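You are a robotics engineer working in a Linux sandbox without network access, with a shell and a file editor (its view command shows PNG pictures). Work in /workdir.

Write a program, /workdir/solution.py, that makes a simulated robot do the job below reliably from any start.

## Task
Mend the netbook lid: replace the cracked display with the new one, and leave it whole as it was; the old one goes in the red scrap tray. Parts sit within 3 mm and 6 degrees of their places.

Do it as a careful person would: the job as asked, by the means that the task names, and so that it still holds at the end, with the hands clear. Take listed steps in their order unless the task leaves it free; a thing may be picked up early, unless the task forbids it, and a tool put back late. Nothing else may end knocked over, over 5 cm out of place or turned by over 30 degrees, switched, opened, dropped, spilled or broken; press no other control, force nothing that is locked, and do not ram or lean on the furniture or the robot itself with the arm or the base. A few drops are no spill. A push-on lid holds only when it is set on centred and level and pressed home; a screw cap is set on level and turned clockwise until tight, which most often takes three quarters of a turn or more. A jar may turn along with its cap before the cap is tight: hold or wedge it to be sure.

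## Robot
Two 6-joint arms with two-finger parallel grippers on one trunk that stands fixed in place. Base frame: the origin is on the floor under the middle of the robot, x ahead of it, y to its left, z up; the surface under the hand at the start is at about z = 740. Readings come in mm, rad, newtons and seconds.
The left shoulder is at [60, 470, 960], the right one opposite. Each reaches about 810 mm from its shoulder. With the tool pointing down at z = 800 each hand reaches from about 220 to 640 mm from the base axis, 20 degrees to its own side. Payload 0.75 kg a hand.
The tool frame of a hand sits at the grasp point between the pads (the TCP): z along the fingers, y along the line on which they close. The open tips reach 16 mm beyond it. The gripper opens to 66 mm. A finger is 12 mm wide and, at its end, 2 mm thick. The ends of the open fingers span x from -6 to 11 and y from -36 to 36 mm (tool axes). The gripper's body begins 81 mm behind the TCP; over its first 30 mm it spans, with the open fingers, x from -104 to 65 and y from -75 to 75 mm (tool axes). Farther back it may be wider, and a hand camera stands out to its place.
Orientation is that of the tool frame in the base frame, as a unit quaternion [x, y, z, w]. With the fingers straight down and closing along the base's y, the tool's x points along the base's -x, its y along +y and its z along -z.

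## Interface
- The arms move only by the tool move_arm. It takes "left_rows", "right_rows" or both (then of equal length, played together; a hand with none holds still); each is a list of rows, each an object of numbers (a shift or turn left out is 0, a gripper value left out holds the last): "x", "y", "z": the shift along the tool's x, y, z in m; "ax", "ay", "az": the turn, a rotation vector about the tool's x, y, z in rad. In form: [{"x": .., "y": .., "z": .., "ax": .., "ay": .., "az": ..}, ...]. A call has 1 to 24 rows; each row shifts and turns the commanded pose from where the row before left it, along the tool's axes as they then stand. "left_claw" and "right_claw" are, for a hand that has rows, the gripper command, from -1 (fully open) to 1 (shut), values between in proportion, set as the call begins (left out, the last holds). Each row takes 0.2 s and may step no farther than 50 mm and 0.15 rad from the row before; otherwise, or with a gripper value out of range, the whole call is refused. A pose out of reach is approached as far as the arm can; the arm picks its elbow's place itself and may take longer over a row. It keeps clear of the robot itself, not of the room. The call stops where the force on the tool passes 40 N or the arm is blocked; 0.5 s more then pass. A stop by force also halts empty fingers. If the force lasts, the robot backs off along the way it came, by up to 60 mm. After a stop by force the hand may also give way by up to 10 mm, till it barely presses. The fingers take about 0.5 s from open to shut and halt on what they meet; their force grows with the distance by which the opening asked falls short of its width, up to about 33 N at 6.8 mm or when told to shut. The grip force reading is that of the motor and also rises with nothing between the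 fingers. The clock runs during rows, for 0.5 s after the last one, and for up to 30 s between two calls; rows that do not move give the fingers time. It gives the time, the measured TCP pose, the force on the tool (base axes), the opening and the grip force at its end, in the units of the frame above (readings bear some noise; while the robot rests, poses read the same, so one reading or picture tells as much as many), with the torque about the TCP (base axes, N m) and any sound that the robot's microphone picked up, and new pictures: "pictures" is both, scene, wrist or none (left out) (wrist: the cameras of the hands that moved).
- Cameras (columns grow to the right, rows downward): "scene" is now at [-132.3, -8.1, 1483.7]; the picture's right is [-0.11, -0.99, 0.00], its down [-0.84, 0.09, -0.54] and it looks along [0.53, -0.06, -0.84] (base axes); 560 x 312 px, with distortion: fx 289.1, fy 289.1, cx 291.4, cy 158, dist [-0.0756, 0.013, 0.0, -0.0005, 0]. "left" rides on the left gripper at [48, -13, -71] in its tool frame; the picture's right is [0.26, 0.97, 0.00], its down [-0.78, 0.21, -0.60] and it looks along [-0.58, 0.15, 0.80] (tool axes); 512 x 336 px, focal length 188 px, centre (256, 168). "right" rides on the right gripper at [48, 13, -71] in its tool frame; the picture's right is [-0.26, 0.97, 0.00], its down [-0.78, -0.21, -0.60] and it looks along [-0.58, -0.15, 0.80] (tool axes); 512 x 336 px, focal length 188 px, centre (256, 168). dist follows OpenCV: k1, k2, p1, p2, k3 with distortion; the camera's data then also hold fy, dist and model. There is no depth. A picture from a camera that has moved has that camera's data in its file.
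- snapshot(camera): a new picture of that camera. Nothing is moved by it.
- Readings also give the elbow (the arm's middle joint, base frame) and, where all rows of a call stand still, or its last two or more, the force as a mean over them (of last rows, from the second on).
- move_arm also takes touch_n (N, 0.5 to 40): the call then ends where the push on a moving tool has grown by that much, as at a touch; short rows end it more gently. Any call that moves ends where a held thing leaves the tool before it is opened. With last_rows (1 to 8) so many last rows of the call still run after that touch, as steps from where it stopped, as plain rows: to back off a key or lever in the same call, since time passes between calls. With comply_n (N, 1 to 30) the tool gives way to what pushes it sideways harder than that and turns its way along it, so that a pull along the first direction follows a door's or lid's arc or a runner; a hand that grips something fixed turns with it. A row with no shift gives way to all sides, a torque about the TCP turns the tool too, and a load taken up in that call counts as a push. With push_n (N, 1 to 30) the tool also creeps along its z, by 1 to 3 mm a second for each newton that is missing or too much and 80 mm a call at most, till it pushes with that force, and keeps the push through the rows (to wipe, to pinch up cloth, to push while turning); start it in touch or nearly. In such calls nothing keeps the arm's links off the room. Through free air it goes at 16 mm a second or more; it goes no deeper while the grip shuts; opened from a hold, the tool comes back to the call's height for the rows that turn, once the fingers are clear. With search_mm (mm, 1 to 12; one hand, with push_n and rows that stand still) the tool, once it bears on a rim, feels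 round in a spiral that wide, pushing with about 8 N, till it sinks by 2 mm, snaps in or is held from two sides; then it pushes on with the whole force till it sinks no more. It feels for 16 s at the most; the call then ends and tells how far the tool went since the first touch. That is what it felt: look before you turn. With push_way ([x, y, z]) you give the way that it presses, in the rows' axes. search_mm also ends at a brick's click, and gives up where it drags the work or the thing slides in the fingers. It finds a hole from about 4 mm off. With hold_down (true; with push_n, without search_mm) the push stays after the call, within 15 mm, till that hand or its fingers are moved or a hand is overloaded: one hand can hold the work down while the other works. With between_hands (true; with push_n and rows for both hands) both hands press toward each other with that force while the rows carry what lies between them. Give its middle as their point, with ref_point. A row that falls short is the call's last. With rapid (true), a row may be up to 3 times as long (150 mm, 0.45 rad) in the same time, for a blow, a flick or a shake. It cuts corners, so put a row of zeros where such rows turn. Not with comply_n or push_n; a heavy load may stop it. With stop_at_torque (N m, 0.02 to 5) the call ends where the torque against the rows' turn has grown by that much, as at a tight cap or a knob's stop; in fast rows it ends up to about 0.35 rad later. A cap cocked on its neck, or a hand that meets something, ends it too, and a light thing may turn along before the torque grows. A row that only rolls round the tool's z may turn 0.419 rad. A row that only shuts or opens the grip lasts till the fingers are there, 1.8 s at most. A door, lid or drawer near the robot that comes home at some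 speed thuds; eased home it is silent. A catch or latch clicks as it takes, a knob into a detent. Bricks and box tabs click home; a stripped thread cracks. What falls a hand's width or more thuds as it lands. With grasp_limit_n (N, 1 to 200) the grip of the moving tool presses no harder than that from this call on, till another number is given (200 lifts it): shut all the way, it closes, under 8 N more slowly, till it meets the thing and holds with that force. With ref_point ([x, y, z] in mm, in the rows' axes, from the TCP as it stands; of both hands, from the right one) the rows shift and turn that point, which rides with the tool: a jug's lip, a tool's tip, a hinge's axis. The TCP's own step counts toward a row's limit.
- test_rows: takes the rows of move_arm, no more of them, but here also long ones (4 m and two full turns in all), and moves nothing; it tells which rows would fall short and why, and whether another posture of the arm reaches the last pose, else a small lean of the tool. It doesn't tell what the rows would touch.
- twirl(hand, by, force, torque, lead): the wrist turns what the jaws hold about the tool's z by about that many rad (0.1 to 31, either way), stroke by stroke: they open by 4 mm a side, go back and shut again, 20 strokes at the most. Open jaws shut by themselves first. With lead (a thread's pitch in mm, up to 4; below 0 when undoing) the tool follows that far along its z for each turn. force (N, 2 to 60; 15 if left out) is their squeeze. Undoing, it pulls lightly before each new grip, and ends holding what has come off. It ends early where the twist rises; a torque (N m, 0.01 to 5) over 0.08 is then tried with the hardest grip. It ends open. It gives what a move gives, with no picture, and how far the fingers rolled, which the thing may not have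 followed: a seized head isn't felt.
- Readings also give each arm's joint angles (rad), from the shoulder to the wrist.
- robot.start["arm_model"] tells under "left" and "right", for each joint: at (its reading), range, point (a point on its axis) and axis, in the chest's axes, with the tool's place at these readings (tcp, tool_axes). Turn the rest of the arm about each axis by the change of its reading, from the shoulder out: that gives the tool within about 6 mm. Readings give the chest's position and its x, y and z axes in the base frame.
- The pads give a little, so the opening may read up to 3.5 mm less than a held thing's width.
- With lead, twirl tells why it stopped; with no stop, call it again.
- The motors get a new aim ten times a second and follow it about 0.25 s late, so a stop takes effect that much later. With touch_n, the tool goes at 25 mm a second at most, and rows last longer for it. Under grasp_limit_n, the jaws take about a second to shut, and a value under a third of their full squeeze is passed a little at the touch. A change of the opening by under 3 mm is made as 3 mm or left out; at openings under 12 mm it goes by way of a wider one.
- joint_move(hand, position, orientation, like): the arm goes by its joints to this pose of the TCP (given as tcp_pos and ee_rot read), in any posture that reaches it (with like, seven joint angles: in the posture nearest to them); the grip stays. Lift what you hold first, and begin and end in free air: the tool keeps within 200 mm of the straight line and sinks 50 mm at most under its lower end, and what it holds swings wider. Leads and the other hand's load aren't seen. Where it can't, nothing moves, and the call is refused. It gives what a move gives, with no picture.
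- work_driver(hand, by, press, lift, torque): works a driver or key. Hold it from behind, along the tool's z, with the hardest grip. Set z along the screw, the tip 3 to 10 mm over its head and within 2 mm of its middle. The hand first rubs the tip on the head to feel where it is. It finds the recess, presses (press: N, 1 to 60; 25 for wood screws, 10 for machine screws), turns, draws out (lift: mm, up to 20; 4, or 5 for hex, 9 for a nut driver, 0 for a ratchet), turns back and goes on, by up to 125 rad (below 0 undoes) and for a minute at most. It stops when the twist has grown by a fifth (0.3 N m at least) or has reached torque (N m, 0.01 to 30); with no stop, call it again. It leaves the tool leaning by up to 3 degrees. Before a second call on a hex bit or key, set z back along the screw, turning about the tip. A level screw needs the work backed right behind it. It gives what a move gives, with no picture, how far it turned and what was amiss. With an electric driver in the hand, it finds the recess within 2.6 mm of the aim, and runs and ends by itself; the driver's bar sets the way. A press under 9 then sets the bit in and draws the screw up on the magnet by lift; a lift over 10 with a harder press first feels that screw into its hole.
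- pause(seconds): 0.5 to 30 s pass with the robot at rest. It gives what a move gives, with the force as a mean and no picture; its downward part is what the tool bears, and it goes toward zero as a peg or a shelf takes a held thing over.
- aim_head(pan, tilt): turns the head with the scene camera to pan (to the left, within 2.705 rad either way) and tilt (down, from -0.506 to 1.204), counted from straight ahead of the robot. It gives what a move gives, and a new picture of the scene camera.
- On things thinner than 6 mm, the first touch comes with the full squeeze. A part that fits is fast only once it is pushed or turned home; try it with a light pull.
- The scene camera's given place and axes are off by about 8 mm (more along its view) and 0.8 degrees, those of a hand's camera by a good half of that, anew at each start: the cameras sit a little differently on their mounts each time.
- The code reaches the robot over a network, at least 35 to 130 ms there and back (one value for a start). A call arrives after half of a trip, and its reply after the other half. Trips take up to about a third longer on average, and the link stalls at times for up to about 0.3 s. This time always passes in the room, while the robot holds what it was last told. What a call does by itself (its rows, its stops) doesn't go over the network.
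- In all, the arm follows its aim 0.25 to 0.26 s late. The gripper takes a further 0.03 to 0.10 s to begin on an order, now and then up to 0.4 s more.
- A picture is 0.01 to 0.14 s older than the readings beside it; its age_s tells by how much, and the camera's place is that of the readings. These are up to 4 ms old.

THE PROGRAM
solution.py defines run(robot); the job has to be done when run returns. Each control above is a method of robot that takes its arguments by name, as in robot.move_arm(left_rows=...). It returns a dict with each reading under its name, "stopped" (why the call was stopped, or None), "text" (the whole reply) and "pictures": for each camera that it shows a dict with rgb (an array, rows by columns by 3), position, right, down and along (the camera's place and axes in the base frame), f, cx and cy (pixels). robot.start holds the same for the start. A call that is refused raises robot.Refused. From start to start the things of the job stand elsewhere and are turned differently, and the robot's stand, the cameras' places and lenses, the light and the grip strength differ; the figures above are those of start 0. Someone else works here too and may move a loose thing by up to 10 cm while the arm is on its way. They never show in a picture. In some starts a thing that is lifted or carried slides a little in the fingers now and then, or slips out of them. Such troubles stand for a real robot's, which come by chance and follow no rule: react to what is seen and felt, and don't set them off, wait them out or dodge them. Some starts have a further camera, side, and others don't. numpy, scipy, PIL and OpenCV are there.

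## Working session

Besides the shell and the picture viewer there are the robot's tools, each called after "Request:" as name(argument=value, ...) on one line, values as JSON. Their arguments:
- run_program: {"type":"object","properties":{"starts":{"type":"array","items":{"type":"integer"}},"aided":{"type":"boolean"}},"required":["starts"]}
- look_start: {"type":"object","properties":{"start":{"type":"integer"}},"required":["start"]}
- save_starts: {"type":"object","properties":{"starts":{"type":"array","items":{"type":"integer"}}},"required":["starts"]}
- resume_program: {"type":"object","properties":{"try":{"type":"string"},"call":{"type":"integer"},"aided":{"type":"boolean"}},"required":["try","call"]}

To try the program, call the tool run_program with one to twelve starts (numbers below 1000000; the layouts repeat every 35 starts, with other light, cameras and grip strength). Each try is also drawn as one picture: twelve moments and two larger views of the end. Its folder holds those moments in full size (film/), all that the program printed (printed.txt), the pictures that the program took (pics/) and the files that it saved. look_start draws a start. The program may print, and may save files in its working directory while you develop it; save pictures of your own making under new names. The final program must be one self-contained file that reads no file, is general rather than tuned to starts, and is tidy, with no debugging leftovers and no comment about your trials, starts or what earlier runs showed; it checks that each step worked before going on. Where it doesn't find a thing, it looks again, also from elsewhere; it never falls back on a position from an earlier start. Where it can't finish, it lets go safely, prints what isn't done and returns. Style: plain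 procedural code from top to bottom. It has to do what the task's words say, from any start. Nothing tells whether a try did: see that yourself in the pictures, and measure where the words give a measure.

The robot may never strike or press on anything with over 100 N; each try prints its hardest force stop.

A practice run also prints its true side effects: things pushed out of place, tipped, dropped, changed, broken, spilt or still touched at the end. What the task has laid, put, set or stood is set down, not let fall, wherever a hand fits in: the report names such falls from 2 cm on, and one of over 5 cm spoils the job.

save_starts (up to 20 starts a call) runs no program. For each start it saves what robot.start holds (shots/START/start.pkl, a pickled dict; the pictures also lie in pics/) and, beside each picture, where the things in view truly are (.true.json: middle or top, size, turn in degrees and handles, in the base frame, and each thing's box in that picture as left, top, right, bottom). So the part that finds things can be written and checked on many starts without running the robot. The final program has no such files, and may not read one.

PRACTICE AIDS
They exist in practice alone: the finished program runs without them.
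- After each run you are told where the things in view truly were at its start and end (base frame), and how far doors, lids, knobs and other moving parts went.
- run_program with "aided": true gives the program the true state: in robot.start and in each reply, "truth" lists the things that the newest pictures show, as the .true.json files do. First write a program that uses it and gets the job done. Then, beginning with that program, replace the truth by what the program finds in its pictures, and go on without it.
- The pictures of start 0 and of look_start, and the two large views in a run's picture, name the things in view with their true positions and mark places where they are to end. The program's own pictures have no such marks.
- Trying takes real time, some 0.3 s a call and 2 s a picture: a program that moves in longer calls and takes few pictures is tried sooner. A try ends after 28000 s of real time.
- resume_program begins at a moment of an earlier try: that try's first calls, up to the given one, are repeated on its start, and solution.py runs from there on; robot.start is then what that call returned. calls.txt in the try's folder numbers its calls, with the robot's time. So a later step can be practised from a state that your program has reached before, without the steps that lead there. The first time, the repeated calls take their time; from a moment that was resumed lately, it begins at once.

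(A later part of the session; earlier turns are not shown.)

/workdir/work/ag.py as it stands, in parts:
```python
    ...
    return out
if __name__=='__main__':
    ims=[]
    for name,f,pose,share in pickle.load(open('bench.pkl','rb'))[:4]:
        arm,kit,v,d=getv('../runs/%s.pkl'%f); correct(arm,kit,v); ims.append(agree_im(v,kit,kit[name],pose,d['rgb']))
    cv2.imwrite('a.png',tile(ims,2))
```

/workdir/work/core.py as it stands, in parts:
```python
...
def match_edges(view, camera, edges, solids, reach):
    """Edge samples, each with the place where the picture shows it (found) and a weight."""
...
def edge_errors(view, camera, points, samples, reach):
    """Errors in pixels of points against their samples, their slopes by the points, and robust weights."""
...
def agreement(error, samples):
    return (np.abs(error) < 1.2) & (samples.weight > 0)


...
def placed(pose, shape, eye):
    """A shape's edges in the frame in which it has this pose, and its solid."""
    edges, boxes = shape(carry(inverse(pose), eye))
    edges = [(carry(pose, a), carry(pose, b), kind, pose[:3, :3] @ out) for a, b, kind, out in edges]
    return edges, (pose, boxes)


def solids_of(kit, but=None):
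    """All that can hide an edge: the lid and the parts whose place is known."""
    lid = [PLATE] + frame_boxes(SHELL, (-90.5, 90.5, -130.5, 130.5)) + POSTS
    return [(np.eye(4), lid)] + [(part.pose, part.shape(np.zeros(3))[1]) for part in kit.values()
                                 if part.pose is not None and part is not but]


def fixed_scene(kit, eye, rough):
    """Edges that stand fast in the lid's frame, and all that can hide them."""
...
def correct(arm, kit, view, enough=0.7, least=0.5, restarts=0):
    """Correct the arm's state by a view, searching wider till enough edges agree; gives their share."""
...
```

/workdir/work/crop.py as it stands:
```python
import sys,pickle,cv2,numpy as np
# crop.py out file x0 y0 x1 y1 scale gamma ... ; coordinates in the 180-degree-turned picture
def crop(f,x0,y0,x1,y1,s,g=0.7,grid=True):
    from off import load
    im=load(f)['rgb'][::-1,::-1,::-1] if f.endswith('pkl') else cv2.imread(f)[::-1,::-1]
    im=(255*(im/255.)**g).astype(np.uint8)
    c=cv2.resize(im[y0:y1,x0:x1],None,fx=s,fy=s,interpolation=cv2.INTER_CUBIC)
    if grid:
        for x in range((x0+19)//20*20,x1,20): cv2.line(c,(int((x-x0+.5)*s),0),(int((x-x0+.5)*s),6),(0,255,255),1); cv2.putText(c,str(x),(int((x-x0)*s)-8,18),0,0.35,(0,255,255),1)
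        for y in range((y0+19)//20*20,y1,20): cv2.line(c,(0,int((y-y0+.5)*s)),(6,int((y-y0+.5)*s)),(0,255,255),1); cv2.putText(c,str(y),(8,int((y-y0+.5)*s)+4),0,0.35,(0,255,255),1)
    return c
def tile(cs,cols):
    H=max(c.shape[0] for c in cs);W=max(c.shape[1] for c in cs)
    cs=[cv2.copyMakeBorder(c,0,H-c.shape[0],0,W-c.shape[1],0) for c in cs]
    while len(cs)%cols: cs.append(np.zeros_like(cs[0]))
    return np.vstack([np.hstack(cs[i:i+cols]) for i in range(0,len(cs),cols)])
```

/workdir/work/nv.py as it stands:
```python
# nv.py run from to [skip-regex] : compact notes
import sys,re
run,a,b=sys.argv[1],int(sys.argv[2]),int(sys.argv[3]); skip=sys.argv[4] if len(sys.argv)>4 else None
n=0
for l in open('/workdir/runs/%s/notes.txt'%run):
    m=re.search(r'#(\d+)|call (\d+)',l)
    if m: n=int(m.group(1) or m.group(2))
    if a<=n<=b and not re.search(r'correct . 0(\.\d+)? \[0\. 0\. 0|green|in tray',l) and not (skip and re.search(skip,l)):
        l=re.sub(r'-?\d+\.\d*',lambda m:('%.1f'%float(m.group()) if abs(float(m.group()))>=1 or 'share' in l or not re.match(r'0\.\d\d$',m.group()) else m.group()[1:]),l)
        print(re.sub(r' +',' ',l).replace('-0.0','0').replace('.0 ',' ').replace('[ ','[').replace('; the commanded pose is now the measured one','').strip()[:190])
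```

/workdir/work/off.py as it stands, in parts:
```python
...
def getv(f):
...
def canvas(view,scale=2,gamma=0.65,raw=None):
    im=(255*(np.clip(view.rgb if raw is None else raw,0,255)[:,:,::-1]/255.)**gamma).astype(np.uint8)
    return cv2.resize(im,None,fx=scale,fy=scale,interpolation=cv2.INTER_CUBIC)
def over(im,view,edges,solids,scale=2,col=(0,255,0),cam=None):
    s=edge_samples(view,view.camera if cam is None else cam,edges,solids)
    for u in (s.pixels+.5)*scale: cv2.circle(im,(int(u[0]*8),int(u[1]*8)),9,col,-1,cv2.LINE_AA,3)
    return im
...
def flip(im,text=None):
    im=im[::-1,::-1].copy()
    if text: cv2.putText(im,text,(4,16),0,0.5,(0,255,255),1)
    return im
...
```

```bash
cd /workdir/work; echo S4; python3 nv.py 021_start4 330 470 'misfit|held'| head -70; echo S8; python3 nv.py 021_start8 395 490 'misfit' | head -60
```

```text
S4
#332 final bezel .89 [-0.4 .11 -0.3 0 0 0 ] True T(0 0 19 yaw 0 tilt 0)
== checkpoint 8 call 332 t 518.5
#337 search left cover .93/26
#337 found left cover [-161.4 80.1 18.9] .93 yaw 0 tilt 0.1 T(-157 80 9 yaw 0 tilt 0)
#337 plan left cover left [-1.7 0 -10.5] [0 0 -1.0] -1 0.0
#340 rest left cover .86 30 [-0.2 .35 -0.1 0 .01 .04] T(-157 80 9 yaw 0 tilt 0)
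#342 rest left cover .58 26 [0 -0.2 0 0 0 .34] T(-157 80 9 yaw 0 tilt 0)
AGAIN the left cover is not where it was
#346 search left cover .89/25
#346 found left cover [-161.6 80.2 18.9] .89 yaw 0.4 tilt 0.1 T(-157 80 9 yaw 0 tilt 0)
#346 plan left cover left [-1.7 0 -10.5] [0 0 -1.0] -1 -0.4
#349 rest left cover .80 28 [-0.1 .05 -0.1 0 .01 -0.1] T(-157 80 9 yaw 0 tilt 0)
#351 rest left cover .64 29 [-0.1 .03 -0.1 0 0 .32] T(-157 80 9 yaw 0 tilt 0)
#353 at grip [-0.1 .92 -0.1 .04 0.2 .01]
#356 wide .85 steady .63
#358 wide .76 steady .65
#361 wide .93 steady .71
#375 hover [.01 -1.1 17.6 -0.2 -0.1 .02]
#376 lowered [-2.9 -1.1 7.3 -0.1 .32 -0.4] [-6.6 1.2 26.6] False
#377 wide .97 steady .67
#383 wide .92 steady .76
#394 stopped in row 3 (left hand): the force on the tool passed its limit at 40 N (the readings are from after the stop); the commanded pose is now the mea
#397 hover [.82 -0.9 19.8 -0.3 -0.2 .11]
#398 stopped in row 11 (left hand): the force on the tool passed its limit at 40 N (the readings are from after the stop); the commanded pose is now the me
#398 lowered [.82 -1 20 -0.3 -0.2 -0.1] [-0.4 1 4.5] False
#399 wide .91 steady .63
#402 wide .94 steady .76
#407 hover [-0.2 -0.6 16.8 0 -0.1 -0.1]
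#408 lowered [-3.1 -1.4 6.1 -0.1 .07 0] [-3.6 3.9 29.9] False
#416 wide 1 steady .61
#417 hover [.07 -0.1 16.5 .09 .11 .04]
#418 lowered [.54 -0.3 15.8 -0.3 0.2 -0.1] [-3.1 3 25.9] False
#423 hover [-0.1 -0.3 16.8 .11 .06 0]
#424 lowered [.23 -0.2 16 -0.4 0.1 .11] [-4 5 24.7] False
#430 hover [-0.1 .47 16.6 .09 .12 .27]
#431 lowered [.06 .27 16.2 -0.3 0 .09] [-2.7 4.4 26.6] False
AGAIN the left cover does not go into its guides
#437 down [.32 .19 6.1 0 0.1 -0.1 ]
#443 search left cover .52/15 1.0/26 .57/13 .82/14 .36/9 .61/19 .62/16 .58/14 .56/14
#443 found left cover [-157.2 81.8 16.9] 1 yaw -0.1 tilt 0 T(-153 81 9 yaw 0 tilt 0)
#443 plan left cover left [-1.7 0 -10.5] [0 0 -1.0] -1 0.1
#446 rest left cover .83 29 [-0.4 0.1 -0.1 0 .03 .47] T(-153 81 9 yaw 0 tilt 0)
#448 rest left cover .98 44 [-0.3 0 -0.2 0 .01 -0.1] T(-153 81 9 yaw 0 tilt 0)
#450 at grip [.03 .49 .03 .07 .05 .08]
#453 wide .78 steady .53
#460 hover [0 .42 15.9 .21 .01 0]
#461 lowered [.51 -0.7 -0.6 -0.4 -0.2 .08] [1.2 -3.5 6.1] False
#463 HEARD snap
#463 pressed 12 [.74 -1.2 -1.4 -0.7 -0.3 .03] [0.8 -0.1 15 ] True
#467 final left cover 1 [.05 .15 -0.2 0 .02 .08] True T(-97 92 19 yaw 0 tilt 0)
== checkpoint 9 call 467 t 708.6
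S8
#396 at grip [-0.3 .59 0.2 -0.1 .13 .02]
#399 wide .73 steady .72
#399 held right cover .73 27 gap 29.2 change [1 .01 .07 0 -1.1 0 ] pose [-58.5 12.5 25.7 .23 -1.1 .21] T(-156 -77 46 yaw 0 tilt 0)
#401 held right cover .86 32 gap 29.2 change [.02 0 .11 .02 .82 0] pose [2.4 -0.4 25.9 0 1.1 -0.1] T(-95 -90 45 yaw 0 tilt 1)
#405 held right cover .89 33 gap 29.2 change [0 .01 .12 .01 .18 0] pose [-1.2 .45 18.2 .08 .35 -0.1] T(-99 -90 38 yaw 0 tilt 0)
#407 hover [.12 -0.4 15.5 -0.2 0 .12]
#408 lowered [0.3 -1.5 10.4 0.1 .04 -0.5 ] [-5.3 -7 18.9] False
#409 held right cover .86 32 gap 29.2 change [.03 0 .02 .02 -0.1 0] pose [-0.1 -1.4 10.5 .13 -0.1 -0.5] T(-98 -91 30 yaw -1 tilt 0)
#412 held right cover .89 33 gap 29.2 change [-0.1 0 .06 .01 .17 0 ] pose [-0.2 .09 18.1 -0.1 .32 -0.1] T(-98 -90 37 yaw 0 tilt 0)
#413 hover [-0.4 .16 16.9 -0.2 0 .23]
#414 lowered [.31 -0.8 11 0.2 -0.1 -0.6] [-4.6 -5.3 19.8] False
#415 held right cover .86 32 gap 29.2 change [.03 0 .02 .01 -0.1 0] pose [.03 -0.8 11.2 .25 -0.1 -0.7] T(-98 -91 30 yaw -1 tilt 0)
#418 held right cover .86 32 gap 29.2 change [-0.1 0 .07 0 0.1 .01] pose [-0.2 .51 18.5 0.1 .13 .13] T(-98 -89 38 yaw 0 tilt 0)
#420 hover [.09 -0.4 16.4 .06 .09 0]
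#421 lowered [.05 -1.1 10.6 -0.1 -0.1 -0.2] [-4.1 -5.8 20.8] False
#422 held right cover .86 32 gap 29.2 change [.07 0 0 0 -0.3 0 ] pose [-0.3 -1.1 10.7 -0.1 -0.4 -0.1] T(-98 -91 30 yaw 0 tilt 1)
#425 held right cover .89 33 gap 29.2 change [0 0 .04 0 .29 .02] pose [.27 -0.1 18.6 .18 .42 -0.1] T(-97 -90 38 yaw 0 tilt 0)
#428 hover [.39 .36 16.7 -0.1 -0.2 .11]
#429 lowered [.56 -0.7 10.8 0.1 .08 -0.3] [-7.2 -7.5 21.2] False
#430 held right cover .86 32 gap 29.2 change [0 0 .04 0 .03 .02] pose [.44 -0.9 11.1 .12 .11 -0.4] T(-97 -91 30 yaw -1 tilt 0)
#433 held right cover .89 33 gap 29.2 change [.02 0 0 .01 -0.1 0 ] pose [.99 1.1 17.8 -0.1 -0.2 .12] T(-96 -89 37 yaw 0 tilt 1)
#435 hover [-0.2 -0.4 16.1 -0.3 .06 0]
#436 lowered [-0.1 -1.3 10.6 .34 .11 -0.5] [-4.9 -4.3 19 ] False
#437 held right cover .86 32 gap 29.2 change [.04 0 -0.1 0 -0.2 .01] pose [-0.2 -1.3 10.7 .33 -0.1 -0.4] T(-98 -91 30 yaw -1 tilt 0)
#440 held right cover .86 32 gap 29.2 change [0 .01 0 0 .04 .06] pose [.37 -0.2 19.4 .29 .19 -0.1] T(-97 -90 39 yaw 0 tilt 0)
#442 hover [.24 .19 16.3 .05 -0.1 -0.1 ]
#443 lowered [.04 -0.8 10.9 .14 -0.2 -0.1] [-4.5 -5.3 20.8] False
#444 held right cover .86 32 gap 29.2 change [.01 0 0 .01 -0.1 0] pose [-0.3 -0.8 11 .14 -0.3 -0.1] T(-98 -91 30 yaw 0 tilt 0)
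AGAIN the right cover does not go into its guides
#449 down [.62 -0.5 -1.1 .11 .01 -0.2]
#455 search right cover .93/26
#455 found right cover [-161.6 -78.5 16.0] .93 yaw -0.3 tilt 0.1 T(-157 -78 9 yaw 0 tilt 0)
#455 plan right cover right [-1.7 0 -10.5] [0 0 -1.0] -1 0.3
#458 rest right cover .94 33 [-0.1 -0.1 -0.1 0 0 -0.1] T(-157 -78 9 yaw 0 tilt 0)
#460 rest right cover 1 48 [.04 .14 -0.1 .01 0 .28] T(-157 -78 9 yaw 0 tilt 0)
#465 at grip [-0.6 -0.7 -0.3 -0.1 .05 .09]
#468 wide .79 steady .79
#468 held right cover .79 27 gap 29.2 change [.52 0 0 0 -0.6 0 ] pose [-59.5 13.2 24.7 0 -0.5 -0.2] T(-157 -79 45 yaw 0 tilt 0)
#470 held right cover .97 33 gap 29.2 change [-0.1 0 .14 .01 .54 0] pose [0 -1.9 25.2 0.1 .63 0] T(-98 -94 45 yaw 0 tilt 1)
#472 held right cover .94 32 gap 29.2 change [-0.1 0 .18 0 .22 0] pose [-1.2 .48 17.2 0 .58 .45] T(-99 -91 37 yaw 1 tilt 0)
#476 hover [.02 -0.7 16.9 0 -0.2 .03]
#477 lowered [.71 -0.4 .16 .14 .16 0] [-2.6 -3.2 8.8] False
#478 held right cover .94 32 gap 29.2 change [.03 0 .13 0 .14 .03] pose [.35 -0.2 .38 .18 .34 .02] T(-97 -92 20 yaw 0 tilt 0)
#479 pressed 12 [0.6 -0.2 .07 .31 .55 -0.4] [-0.2 -0.4 16.4] False
#480 HEARD snap
#480 pressed 17 [.81 -0.1 -1 .36 .65 -0.5 ] [-0.5 -1.7 17.7] True
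#484 final right cover 1 [0 -0.2 .19 -0.1 0 -0.1 ] True T(-97 -92 19 yaw 0 tilt 0)
```

```bash
cd /workdir/work; cat > ag2.py <<'E'
# scene + part agreement overlays
from off import *
def agim(f,scale=1.5,crop=None):
    arm,kit,v,d=getv(f); sh=correct(arm,kit,v); im=canvas(v,scale,.6,d['rgb'])
    s=match_edges(v,v.camera,*fixed_scene(kit,v.camera[:3,3],False),2); e=edge_errors(v,v.camera,s.points,s,2)[0]; ok=agreement(e,s)
    for u,k in zip((s.pixels+.5)*scale,ok): cv2.circle(im,(int(u[0]*8),int(u[1]*8)),10,(0,255,0) if k else (0,0,255),-1,cv2.LINE_AA,3)
    for n,p in kit.items():
        if p.pose is not None and not p.fast: over(im,v,placed(p.pose,p.shape,v.camera[:3,3])[0],solids_of(kit),scale,(0,255,255))
    im=flip(im)
    if crop: im=im[int(crop[2]*scale):int(crop[3]*scale),int(crop[0]*scale):int(crop[1]*scale)].copy()
    cv2.putText(im,'%s %.2f'%(f[-18:],sh),(4,16),0,0.5,(0,255,255),1); return im
if __name__=='__main__':
    ims=[agim('../runs/%s.pkl'%f,float(sys.argv[1])) for f in sys.argv[2:]]
    cv2.imwrite('a.png',tile(ims,2) if len(ims)>1 else ims[0])
E
python3 ag2.py 1.5 021_start8/v0412r 021_start8/v0472r 021_start4/v0342l 021_start4/v0416l
```

```text
(no output)
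```

View /workdir/work/a.png

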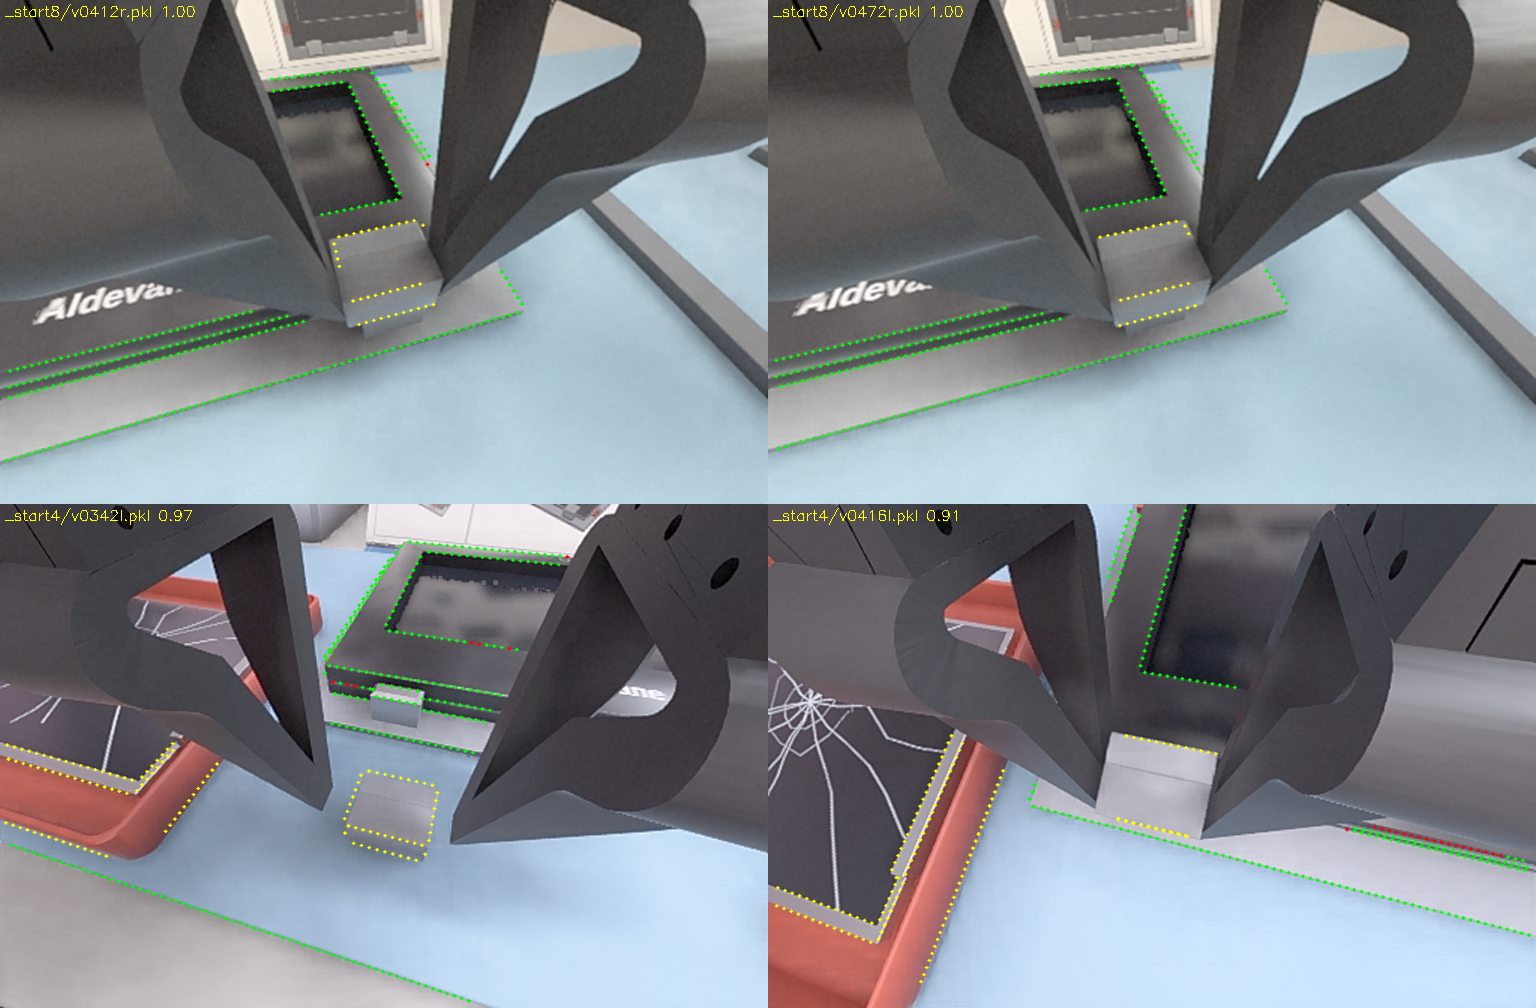

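```bash
cd /workdir/work; echo S10; python3 nv.py 021_start10 225 345 'misfit|held|wide'| head -40; echo S7; python3 nv.py 021_start7 178 215 'misfit|wide'; python3 nv.py 021_start7 305 400 'misfit|wide|held'; echo S9;  python3 nv.py 021_start9 140 240 'misfit|wide|rest|search'
```

```text
S10
#227 rest plug .92 48 [.37 .05 0 .01 0 -0.4] T(-157 1 5 yaw 1 tilt 0)
#229 at grip [0 -0.2 -0.3 .02 0 -0.2]
#242 hover [.22 -0.2 7.1 -0.2 .12 .18]
#243 lowered [.29 -0.1 .35 -0.1 -0.4 -0.1] [0.5 1.1 6.4] False
#249 correct l .58 [-0.1 0.2 -0.2 .06 .07 -0.1]
#257 hover [-0.8 .06 5.8 0 .25 .15]
#258 lowered [0 .09 .89 .01 -0.2 -0.1] [-0.5 1.9 8 ] False
#269 hover [.56 .42 6.7 .07 -0.1 0 ]
#270 lowered [.14 0 .99 -0.2 0 -0.1] [0.7 2.1 6.5] False
#275 correct l 0.6 [0 .12 -0.1 .01 .05 0]
#283 hover [.19 -0.8 7.7 -0.1 -0.1 .16]
#284 lowered [0 .01 1.1 -0.3 -0.3 -0.2] [0.6 -1.2 9.7] False
#292 correct l 0.6 [-0.1 .28 -0.1 .09 .06 -0.1 ]
#299 hover [0 -0.4 7.2 -0.1 .02 .04]
#300 lowered [.48 -0.3 1.1 -0.1 .01 .08] [-1.4 2.5 6.6] False
#304 correct l .58 [0.1 -0.1 -0.1 0 .07 0]
#308 hover [.24 .43 6.5 .09 .02 0]
#309 lowered [-0.1 -0.5 .75 .03 -0.1 -0.3 ] [0.8 -0.4 7.4] False
AGAIN the plug does not go into its guides
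#316 down [.28 -0.1 2.9 -0.2 -0.1 .05]
#322 search plug .85/28 .87/28 .42/5 .42/5 .53/17 .47/15 .40/10 .74/17 .54/14
#322 found plug [-156.4 1.4 10.5] .87 yaw -1.3 tilt 0 T(-156 1 5 yaw -2 tilt 0)
#322 plan plug left [-1 0 -6.0] [0 0 -1.0] -1 1.3
#325 rest plug .98 42 [0 -0.5 0 0 0 -0.9] T(-156 1 5 yaw -2 tilt 0)
#327 rest plug .98 50 [.18 -0.1 0 0 0 .19] T(-156 1 5 yaw -2 tilt 0)
#332 at grip [.24 .13 .46 0 -0.1 -0.2 ]
#342 hover [.08 .02 6.7 -0.1 -0.1 .04]
#343 lowered [.79 .16 .13 -0.1 -0.2 .12] [1.5 -0.3 3.1] False
S7
#180 search new display .64/129 .64/129 .64/130 .82/165 .81/165 .81/165 .66/132 .65/131 .65/132 .82/167 .82/166 .82/167
#180 found new display [-73.2 -316.3 -1.7] .83 yaw -62.1 tilt 1.1 T(-71 -319 14 yaw -62 tilt 0)
#180 plan new display right [7 -120.7 14.6] [0 0 -1.0] -1 62.1
#183 rest new display .85 110 [0.3 -0.7 -0.3 .02 -0.6 .21] T(-71 -319 14 yaw -62 tilt 0)
#185 rest new display .94 141 [-0.2 -0.3 -0.1 .05 .03 -0.1 ] T(-71 -319 14 yaw -62 tilt 0)
#189 at grip [1.9 .25 1.4 .05 -0.6 -0.1]
#192 held new display .81 105 gap 5.5 change [.85 -0.5 -3.1 -0.5 1.3 -0.5] pose [-71.9 -317.3 27.9 -1.4 -0.6 -62.3] T(-70 -319 44 yaw -62 tilt 1)
#193 stopped in row 8 (right hand): the held thing left the tool
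AGAIN the new display slipped from the fingers
#198 search new display .53/131 .67/149 .66/149 .66/149 .84/193 .84/193 .83/192 .67/149 .66/149 .66/149 .84/192 .84/192 .83/192
#198 found new display [-72.1 -316.1 -1.5] .84 yaw -31.6 tilt 0.9 T(-69 -317 14 yaw -32 tilt 0)
#198 plan new display right [7 -120.7 14.6] [0 0 -1.0] -1 31.6
#201 rest new display .86 108 [.09 .27 -0.1 .26 -0.3 .18] T(-69 -317 14 yaw -32 tilt 0)
#205 rest new display .88 123 [.35 -0.6 -0.1 .11 -0.1 -0.3] T(-69 -317 14 yaw -32 tilt 0)
#211 at grip [-0.3 -0.4 -1.3 -0.1 0.2 .02]
#214 held new display .73 94 gap 5.5 change [-1.1 -1.3 -8.8 -3.4 2.3 0.1 ] pose [-74.1 -317.8 18.8 -4 .48 -31.4] T(-70 -318 35 yaw -32 tilt 3)
#310 hover [-0.5 .54 8.2 .18 .15 0]
#311 lowered [.23 -0.2 1.1 -0.3 -0.3 .04] [3.5 -2.8 8 ] False
#329 pushed left 6 [-3.5 122.2 27.0] [-5 2.3 7 ] False
#330 pushed right 6 [-3.8 -122.6 27.3] [-0.9 0.2 14.8] False
#331 pushed left 12 [-3.7 122.4 26.8] [1.8 -3.3 16.1] False
#332 pushed right 12 [-3.6 -122.5 27.2 ] [-1.4 0.7 18.1] False
#333 pushed left 18 [-3.6 122.4 26.5] [3.9 -5.2 21.6] False
#334 pushed right 18 [-3.3 -122.6 27.0] [-0.9 -0.1 24.7] False
#335 pushed left 24 [-3.8 122.5 26.3] [5.1 -5.6 30.1] False
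#336 pushed right 24 [-3 -122.4 26.8] [-5 -2.1 28.2] False
#344 final bezel .74 [-1.5 -0.3 .95 -0.7 -0.8 .04] False T(-3 0 22 yaw 0 tilt 1)
AGAIN the bezel is not home
#351 search bezel .96/228
#351 found bezel [-2.5 -0.3 2.1] .96 yaw 0.2 tilt 0.6 T(-3 0 22 yaw 0 tilt 1)
#351 plan bezel right [-3 -122.4 17.3] [0 0 -1.0] -1 -0.2
#353 rest bezel .97 124 [-0.6 .35 .72 .51 -0.8 .26] T(-3 0 22 yaw 0 tilt 1)
#355 rest bezel .95 146 [.22 -0.1 0 -0.1 .35 -0.2] T(-3 0 22 yaw 0 tilt 1)
#359 at grip [-0.6 -0.5 1.1 0 .05 -0.3]
#370 hover [.19 0 7.8 -0.2 .07 -0.2]
#371 lowered [.35 .24 1.2 0.3 0 .02] [0.2 0.3 5.6] False
#389 pushed left 6 [-2.8 122.2 25.9 ] [-1.1 1 6.5] False
#390 HEARD snap
#390 pushed right 6 [-3.1 -123.1 25.6] [-2.8 -2.4 10.9] True
#398 final bezel .91 [-0.4 .13 -0.5 -0.1 -0.2 .09] True T(0 0 19 yaw 0 tilt 0)
== checkpoint 8 call 398 t 620.5
S9
#143 found tray [-108.5 302.4 0] .90 yaw 0 tilt 0 T(-107 300 11 yaw 0 tilt 0) T(245 375 15 yaw 0 tilt 0)
#143 plan old display left [7 120.7 17.4] [.59 0 -0.8] -0.8 0.0
#152 at grip [1.6 -0.9 1.5 .12 -0.6 -0.2]
#155 held old display .70 107 gap 5.4 change [2.1 .53 -4.9 2.3 .07 1 ] pose [-0.8 3.7 9 3.4 .87 .69] T(3 3 24 yaw 0 tilt 4)
#157 held old display .81 120 gap 5.4 change [-0.5 -0.3 0.4 -0.1 .26 -0.3] pose [-3.2 7.2 15.9 .94 0.9 0.6 ] T(1 7 30 yaw 0 tilt 1)
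#158 stopped in row 6 (left hand): the held thing left the tool
AGAIN the old display slipped from the fingers
#163 found tray [-108.5 302.4 0] .89 yaw 0 tilt 0 T(-107 300 11 yaw 0 tilt 0)
#166 found old display [-7.7 18.8 5.4] .98 yaw 0.6 tilt 2.1 T(-4 19 21 yaw 1 tilt 2)
#168 found old display [-7.8 19 5.4] .98 yaw 0.6 tilt 2 T(-4 19 21 yaw 1 tilt 2)
#168 plan old display left [7 120.7 16.6] [.41 0 -0.9] -0.9 -0.6
#179 at grip [-0.4 -0.7 .56 .14 -0.2 -0.2]
#182 held old display .64 82 gap 5.4 change [2.3 .54 -5.5 2.5 .23 1.1] pose [-8.6 21.9 17.5 4.7 2.6 1.6] T(-5 20 31 yaw 1 tilt 5)
#184 correct l .55 [.01 -0.3 -0.1 -0.1 .01 .01]
#184 held old display .81 103 gap 5.4 change [-0.7 -0.4 -0.4 .01 .02 -0.4] pose [-12.3 24.3 16.4 .97 .77 1.3] T(-8 24 30 yaw 1 tilt 1)
#186 held old display .66 85 gap 5.4 change [-0.3 -0.1 -0.6 .21 -0.1 -0.2] pose [-41.7 116.4 28.3 -0.1 -0.1 0.1 ] T(-38 116 42 yaw 0 tilt 1)
#188 held old display .80 104 gap 5.4 change [.17 0 -0.7 .26 -0.4 -0.1] pose [-76.9 205.9 29.3 -0.4 -0.8 .15] T(-73 206 43 yaw 0 tilt 1)
#190 held old display .66 85 gap 5.4 change [-0.1 .11 .01 0.1 .04 0 ] pose [-112.2 300.8 31.3 -0.5 -0.5 -0.4] T(-107 301 45 yaw 0 tilt 1)
#198 down [.68 -1.2 1.6 -0.2 -0.3 .07]
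== checkpoint 5 call 202 t 311.3
#206 found new display [-51.2 -337.6 -1.7] .88 yaw -132.4 tilt 1.1 T(-54 -339 14 yaw -132 tilt 0)
#206 plan new display right [7 -120.7 14.6] [0 0 -1.0] -1 132.4
#216 at grip [.86 .15 1.6 .14 -0.2 -0.2]
#219 held new display .71 87 gap 5.4 change [-0.1 -0.1 -3.6 1.1 1.1 -0.1 ] pose [-53.2 -339.3 26 0.1 .85 -132.6] T(-52 -339 43 yaw -132 tilt 1)
#221 held new display .84 103 gap 5.4 change [-0.1 .55 -0.6 .44 .33 .09] pose [-54.1 -335.9 27.5 .46 .47 -88.3] T(-53 -335 45 yaw -88 tilt 1)
#223 held new display .84 103 gap 5.4 change [0 .13 .01 .14 .14 0] pose [-55 -336.7 22.5 .23 .83 -44.1] T(-54 -337 40 yaw -44 tilt 1)
#225 held new display .84 103 gap 5.4 change [-0.2 .02 .29 .09 .31 0] pose [-54 -340 25.4 0 .58 -0.1] T(-53 -339 42 yaw 0 tilt 0)
#226 stopped in row 9 (right hand): the held thing left the tool
AGAIN the new display slipped from the fingers
#231 found new display [-44.4 -257.6 -0.2] .88 yaw -1 tilt 2.2 T(-40 -257 15 yaw -1 tilt 3)
#231 plan new display right [7 -120.7 14.6] [0 0 -1.0] -1 1.0
#240 at grip [.63 -0.2 1.3 .11 -0.2 .16]
```

```bash
cd /workdir/work; ls; wc -l src/*.py dev.py t9.py; cat mk.sh; cat t9.py; cat dev.py
```

```text
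V.pkl
a.png
ag.py
ag2.py
arm1.py
arm2.py
arm3.py
b.png
ba.py
ba2.py
ba3.py
ba4.py
bench.pkl
bench.py
bench2.py
bench3.py
c.png
core.py
crop.py
dev.py
fing.pkl
fing.py
fing2.py
fit.py
fp.py
h1.py
h2.py
h3.py
kin.py
lagan.py
lay.py
lib0.py
m0.png
m1.png
m1.py
m2.py
mk.sh
mk_mask.py
model.py
mont.py
nv.py
o.txt
off.py
old_vision_smc.py
p.pkl
p2.pkl
p3.pkl
pl.py
src
stiff.py
sv.py
t1.py
t10.py
t2.py
t3.py
t4.py
t5.py
t6.py
t7.py
t8.py
t9.py
vis.py
   24 src/00_head.py
   48 src/10_geom.py
  146 src/20_arm.py
  115 src/30_motion.py
  208 src/40_vision.py
  126 src/50_shapes.py
  187 src/60_calib.py
  118 src/70_find.py
  304 src/80_handle.py
   52 dev.py
   22 t9.py
 1350 total
#!/bin/bash
# mk.sh test_file : library + hooks + test into solution.py
cd /workdir/work
cat src/*.py > core.py
cat core.py dev.py "$1" > ../solution.py
python3 -m py_compile ../solution.py
RESUME = None
STEPS = [(take_out, n) for n in ('left cover', 'right cover', 'bezel', 'plug')] + [(scrap, 'old display')] + [(put_in, n) for n in ('new display', 'plug', 'bezel', 'left cover', 'right cover')]
def run(robot):
    robot = Spy(robot); t0 = time.time()
    try:
        if RESUME: arms, kit = restore(robot, '/workdir/runs/%s/cp_%d.pkl' % RESUME); first = RESUME[1]
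        else:
            arms = [new_arm(robot, s) for s in ('left', 'right')]; kit = DEV.kit = new_kit(); first = 0
            for a in arms: move(a, hand_at((300, a.sign * 400, 270)))
            for arm in arms: take_bearings(arm, kit)
            kit['tray'].fast = False
        for i, (step, name) in enumerate(STEPS):
            if i < first: continue
            checkpoint(str(i), arms, kit)
            for attempt in range(4):
                try: step(arms, kit, kit[name]); break
                except Again as e: print('#%d again' % DEV.calls, e); log('AGAIN', e); recover(arms, kit)
            else: raise Unfinished('gave up ' + name)
        for a in arms: park(a)
        print('DONE')
    except (Again, Unfinished) as e: print('#%d FAILED' % DEV.calls, e); log('FAILED', e)
    finally: flush(); print('real %d s, cpu %d s' % (time.time() - t0, time.process_time()))
# ---- development hooks
import pickle, copy, os, time, types, io
np.set_printoptions(suppress=True, linewidth=170, precision=2)
DEV = SimpleNamespace(calls=0, kit=None, verbose=False, log=[], truth=None, robot=None, t=0)
NOTES = open('notes.txt', 'w')
def log(*a): print(*a, file=NOTES); NOTES.flush()
def truth_of(part):
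    T = DEV.truth or []
    key = {'old display': 'cracked', 'new display': 'new', 'plug': 'plug'}.get(part.name, part.name.split()[-1])
    o = DEV.origin
    return ' '.join('T(%d %d %d yaw %d tilt %s)' % (*(np.array(t['centre']) - o), (t['yaw'] + 270) % 360 - 180, t.get('tilt')) for t in T if 'yaw' in t and 'centre' in t and key in t['name'] and (key != 'cover' or np.linalg.norm(np.array(t['centre']) - o - part.pose[:3, 3]) < 90))
class Spy:
    def __init__(s, r): s._r = r; s.start = r.start; s.Refused = r.Refused; DEV.robot = s; DEV.origin = np.zeros(3)
    def __getattr__(s, name):
        f = getattr(s._r, name)
        def g(**kw):
            out = f(**kw); DEV.calls += 1; DEV.last = out
            if name != 'snapshot':
                DEV.t = out['t']
                DEV.log.append((DEV.calls, name, kw, {k: v for k, v in out.items() if k not in ('pictures', 'text')}))
                if out['stopped'] or out.get('heard'): log('   #%d' % DEV.calls, (out['stopped'] or '')[:150], 'HEARD ' + out['heard'] if out.get('heard') else '')
            return out
        return g
class Out(pickle.Pickler):
    def persistent_id(s, o): return 'robot' if isinstance(o, Spy) else o.__name__ if isinstance(o, types.FunctionType) and o.__name__.endswith(('_shape', '_sketch')) else None
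class In(pickle.Unpickler):
    def persistent_load(s, n): return DEV.robot if n == 'robot' else globals()[n]
def dump(o, name):
    with open(name, 'wb') as f: Out(f).dump(o)
def snapshot(arm):
    r = arm.robot.snapshot(camera=arm.side); pic = r['pictures'][arm.side]; DEV.truth = r.get('truth')
    for t in DEV.truth or []:
        if t['name'] == 'blue kit board': DEV.origin = np.array([t['centre'][0] + 35, t['centre'][1], 745])
    dump(dict(pic=pic, rgb=pic['rgb'], arm=arm, kit=DEV.kit, truth=r.get('truth'), call=DEV.calls), 'v%04d%s.pkl' % (DEV.calls, arm.side[0]))
    return make_view(arm, pic)
def tr(name): return [(t.get('centre'), t['yaw'], t.get('tilt')) for t in DEV.truth or [] if 'yaw' in t and name in t['name']]
def show(arm, tag=''):
    p = tool_pose(arm) @ shift(*TIP)
    log('#%d' % DEV.calls, tag, arm.side[0], 'tip', p[:3, 3], 'z', p[:3, 2], 'F', arm.force, 'gap', arm.gap, 'lag', np.degrees(arm.lag))
def dg(e): return np.r_[e[:3], np.degrees(e[3:])]
def checkpoint(name, arms, kit):
    dump(dict(arms=arms, kit=kit, calls=DEV.calls), 'cp_%s.pkl' % name.replace(' ', '_')); log('== checkpoint', name, 'call', DEV.calls, 't', DEV.t)
def restore(robot, path):
    d = In(open(path, 'rb')).load(); DEV.calls = d['calls']; DEV.kit = d['kit']
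    return d['arms'], d['kit']
def flush(): pickle.dump(DEV.log, open('log.pkl', 'wb'))
def note(*a): log('#%d' % DEV.calls, *a)
_correct = correct
def correct(arm, kit, view, *a, **k):
    p0 = tool_pose(arm); s = _correct(arm, kit, view, *a, **k); e = offset(tool_pose(arm), p0)
    if DEV.verbose or s < 0.6 or np.linalg.norm(e[:3]) > 2: log('   #%d correct' % DEV.calls, arm.side[0], round(s, 2), dg(e))
    return s
```

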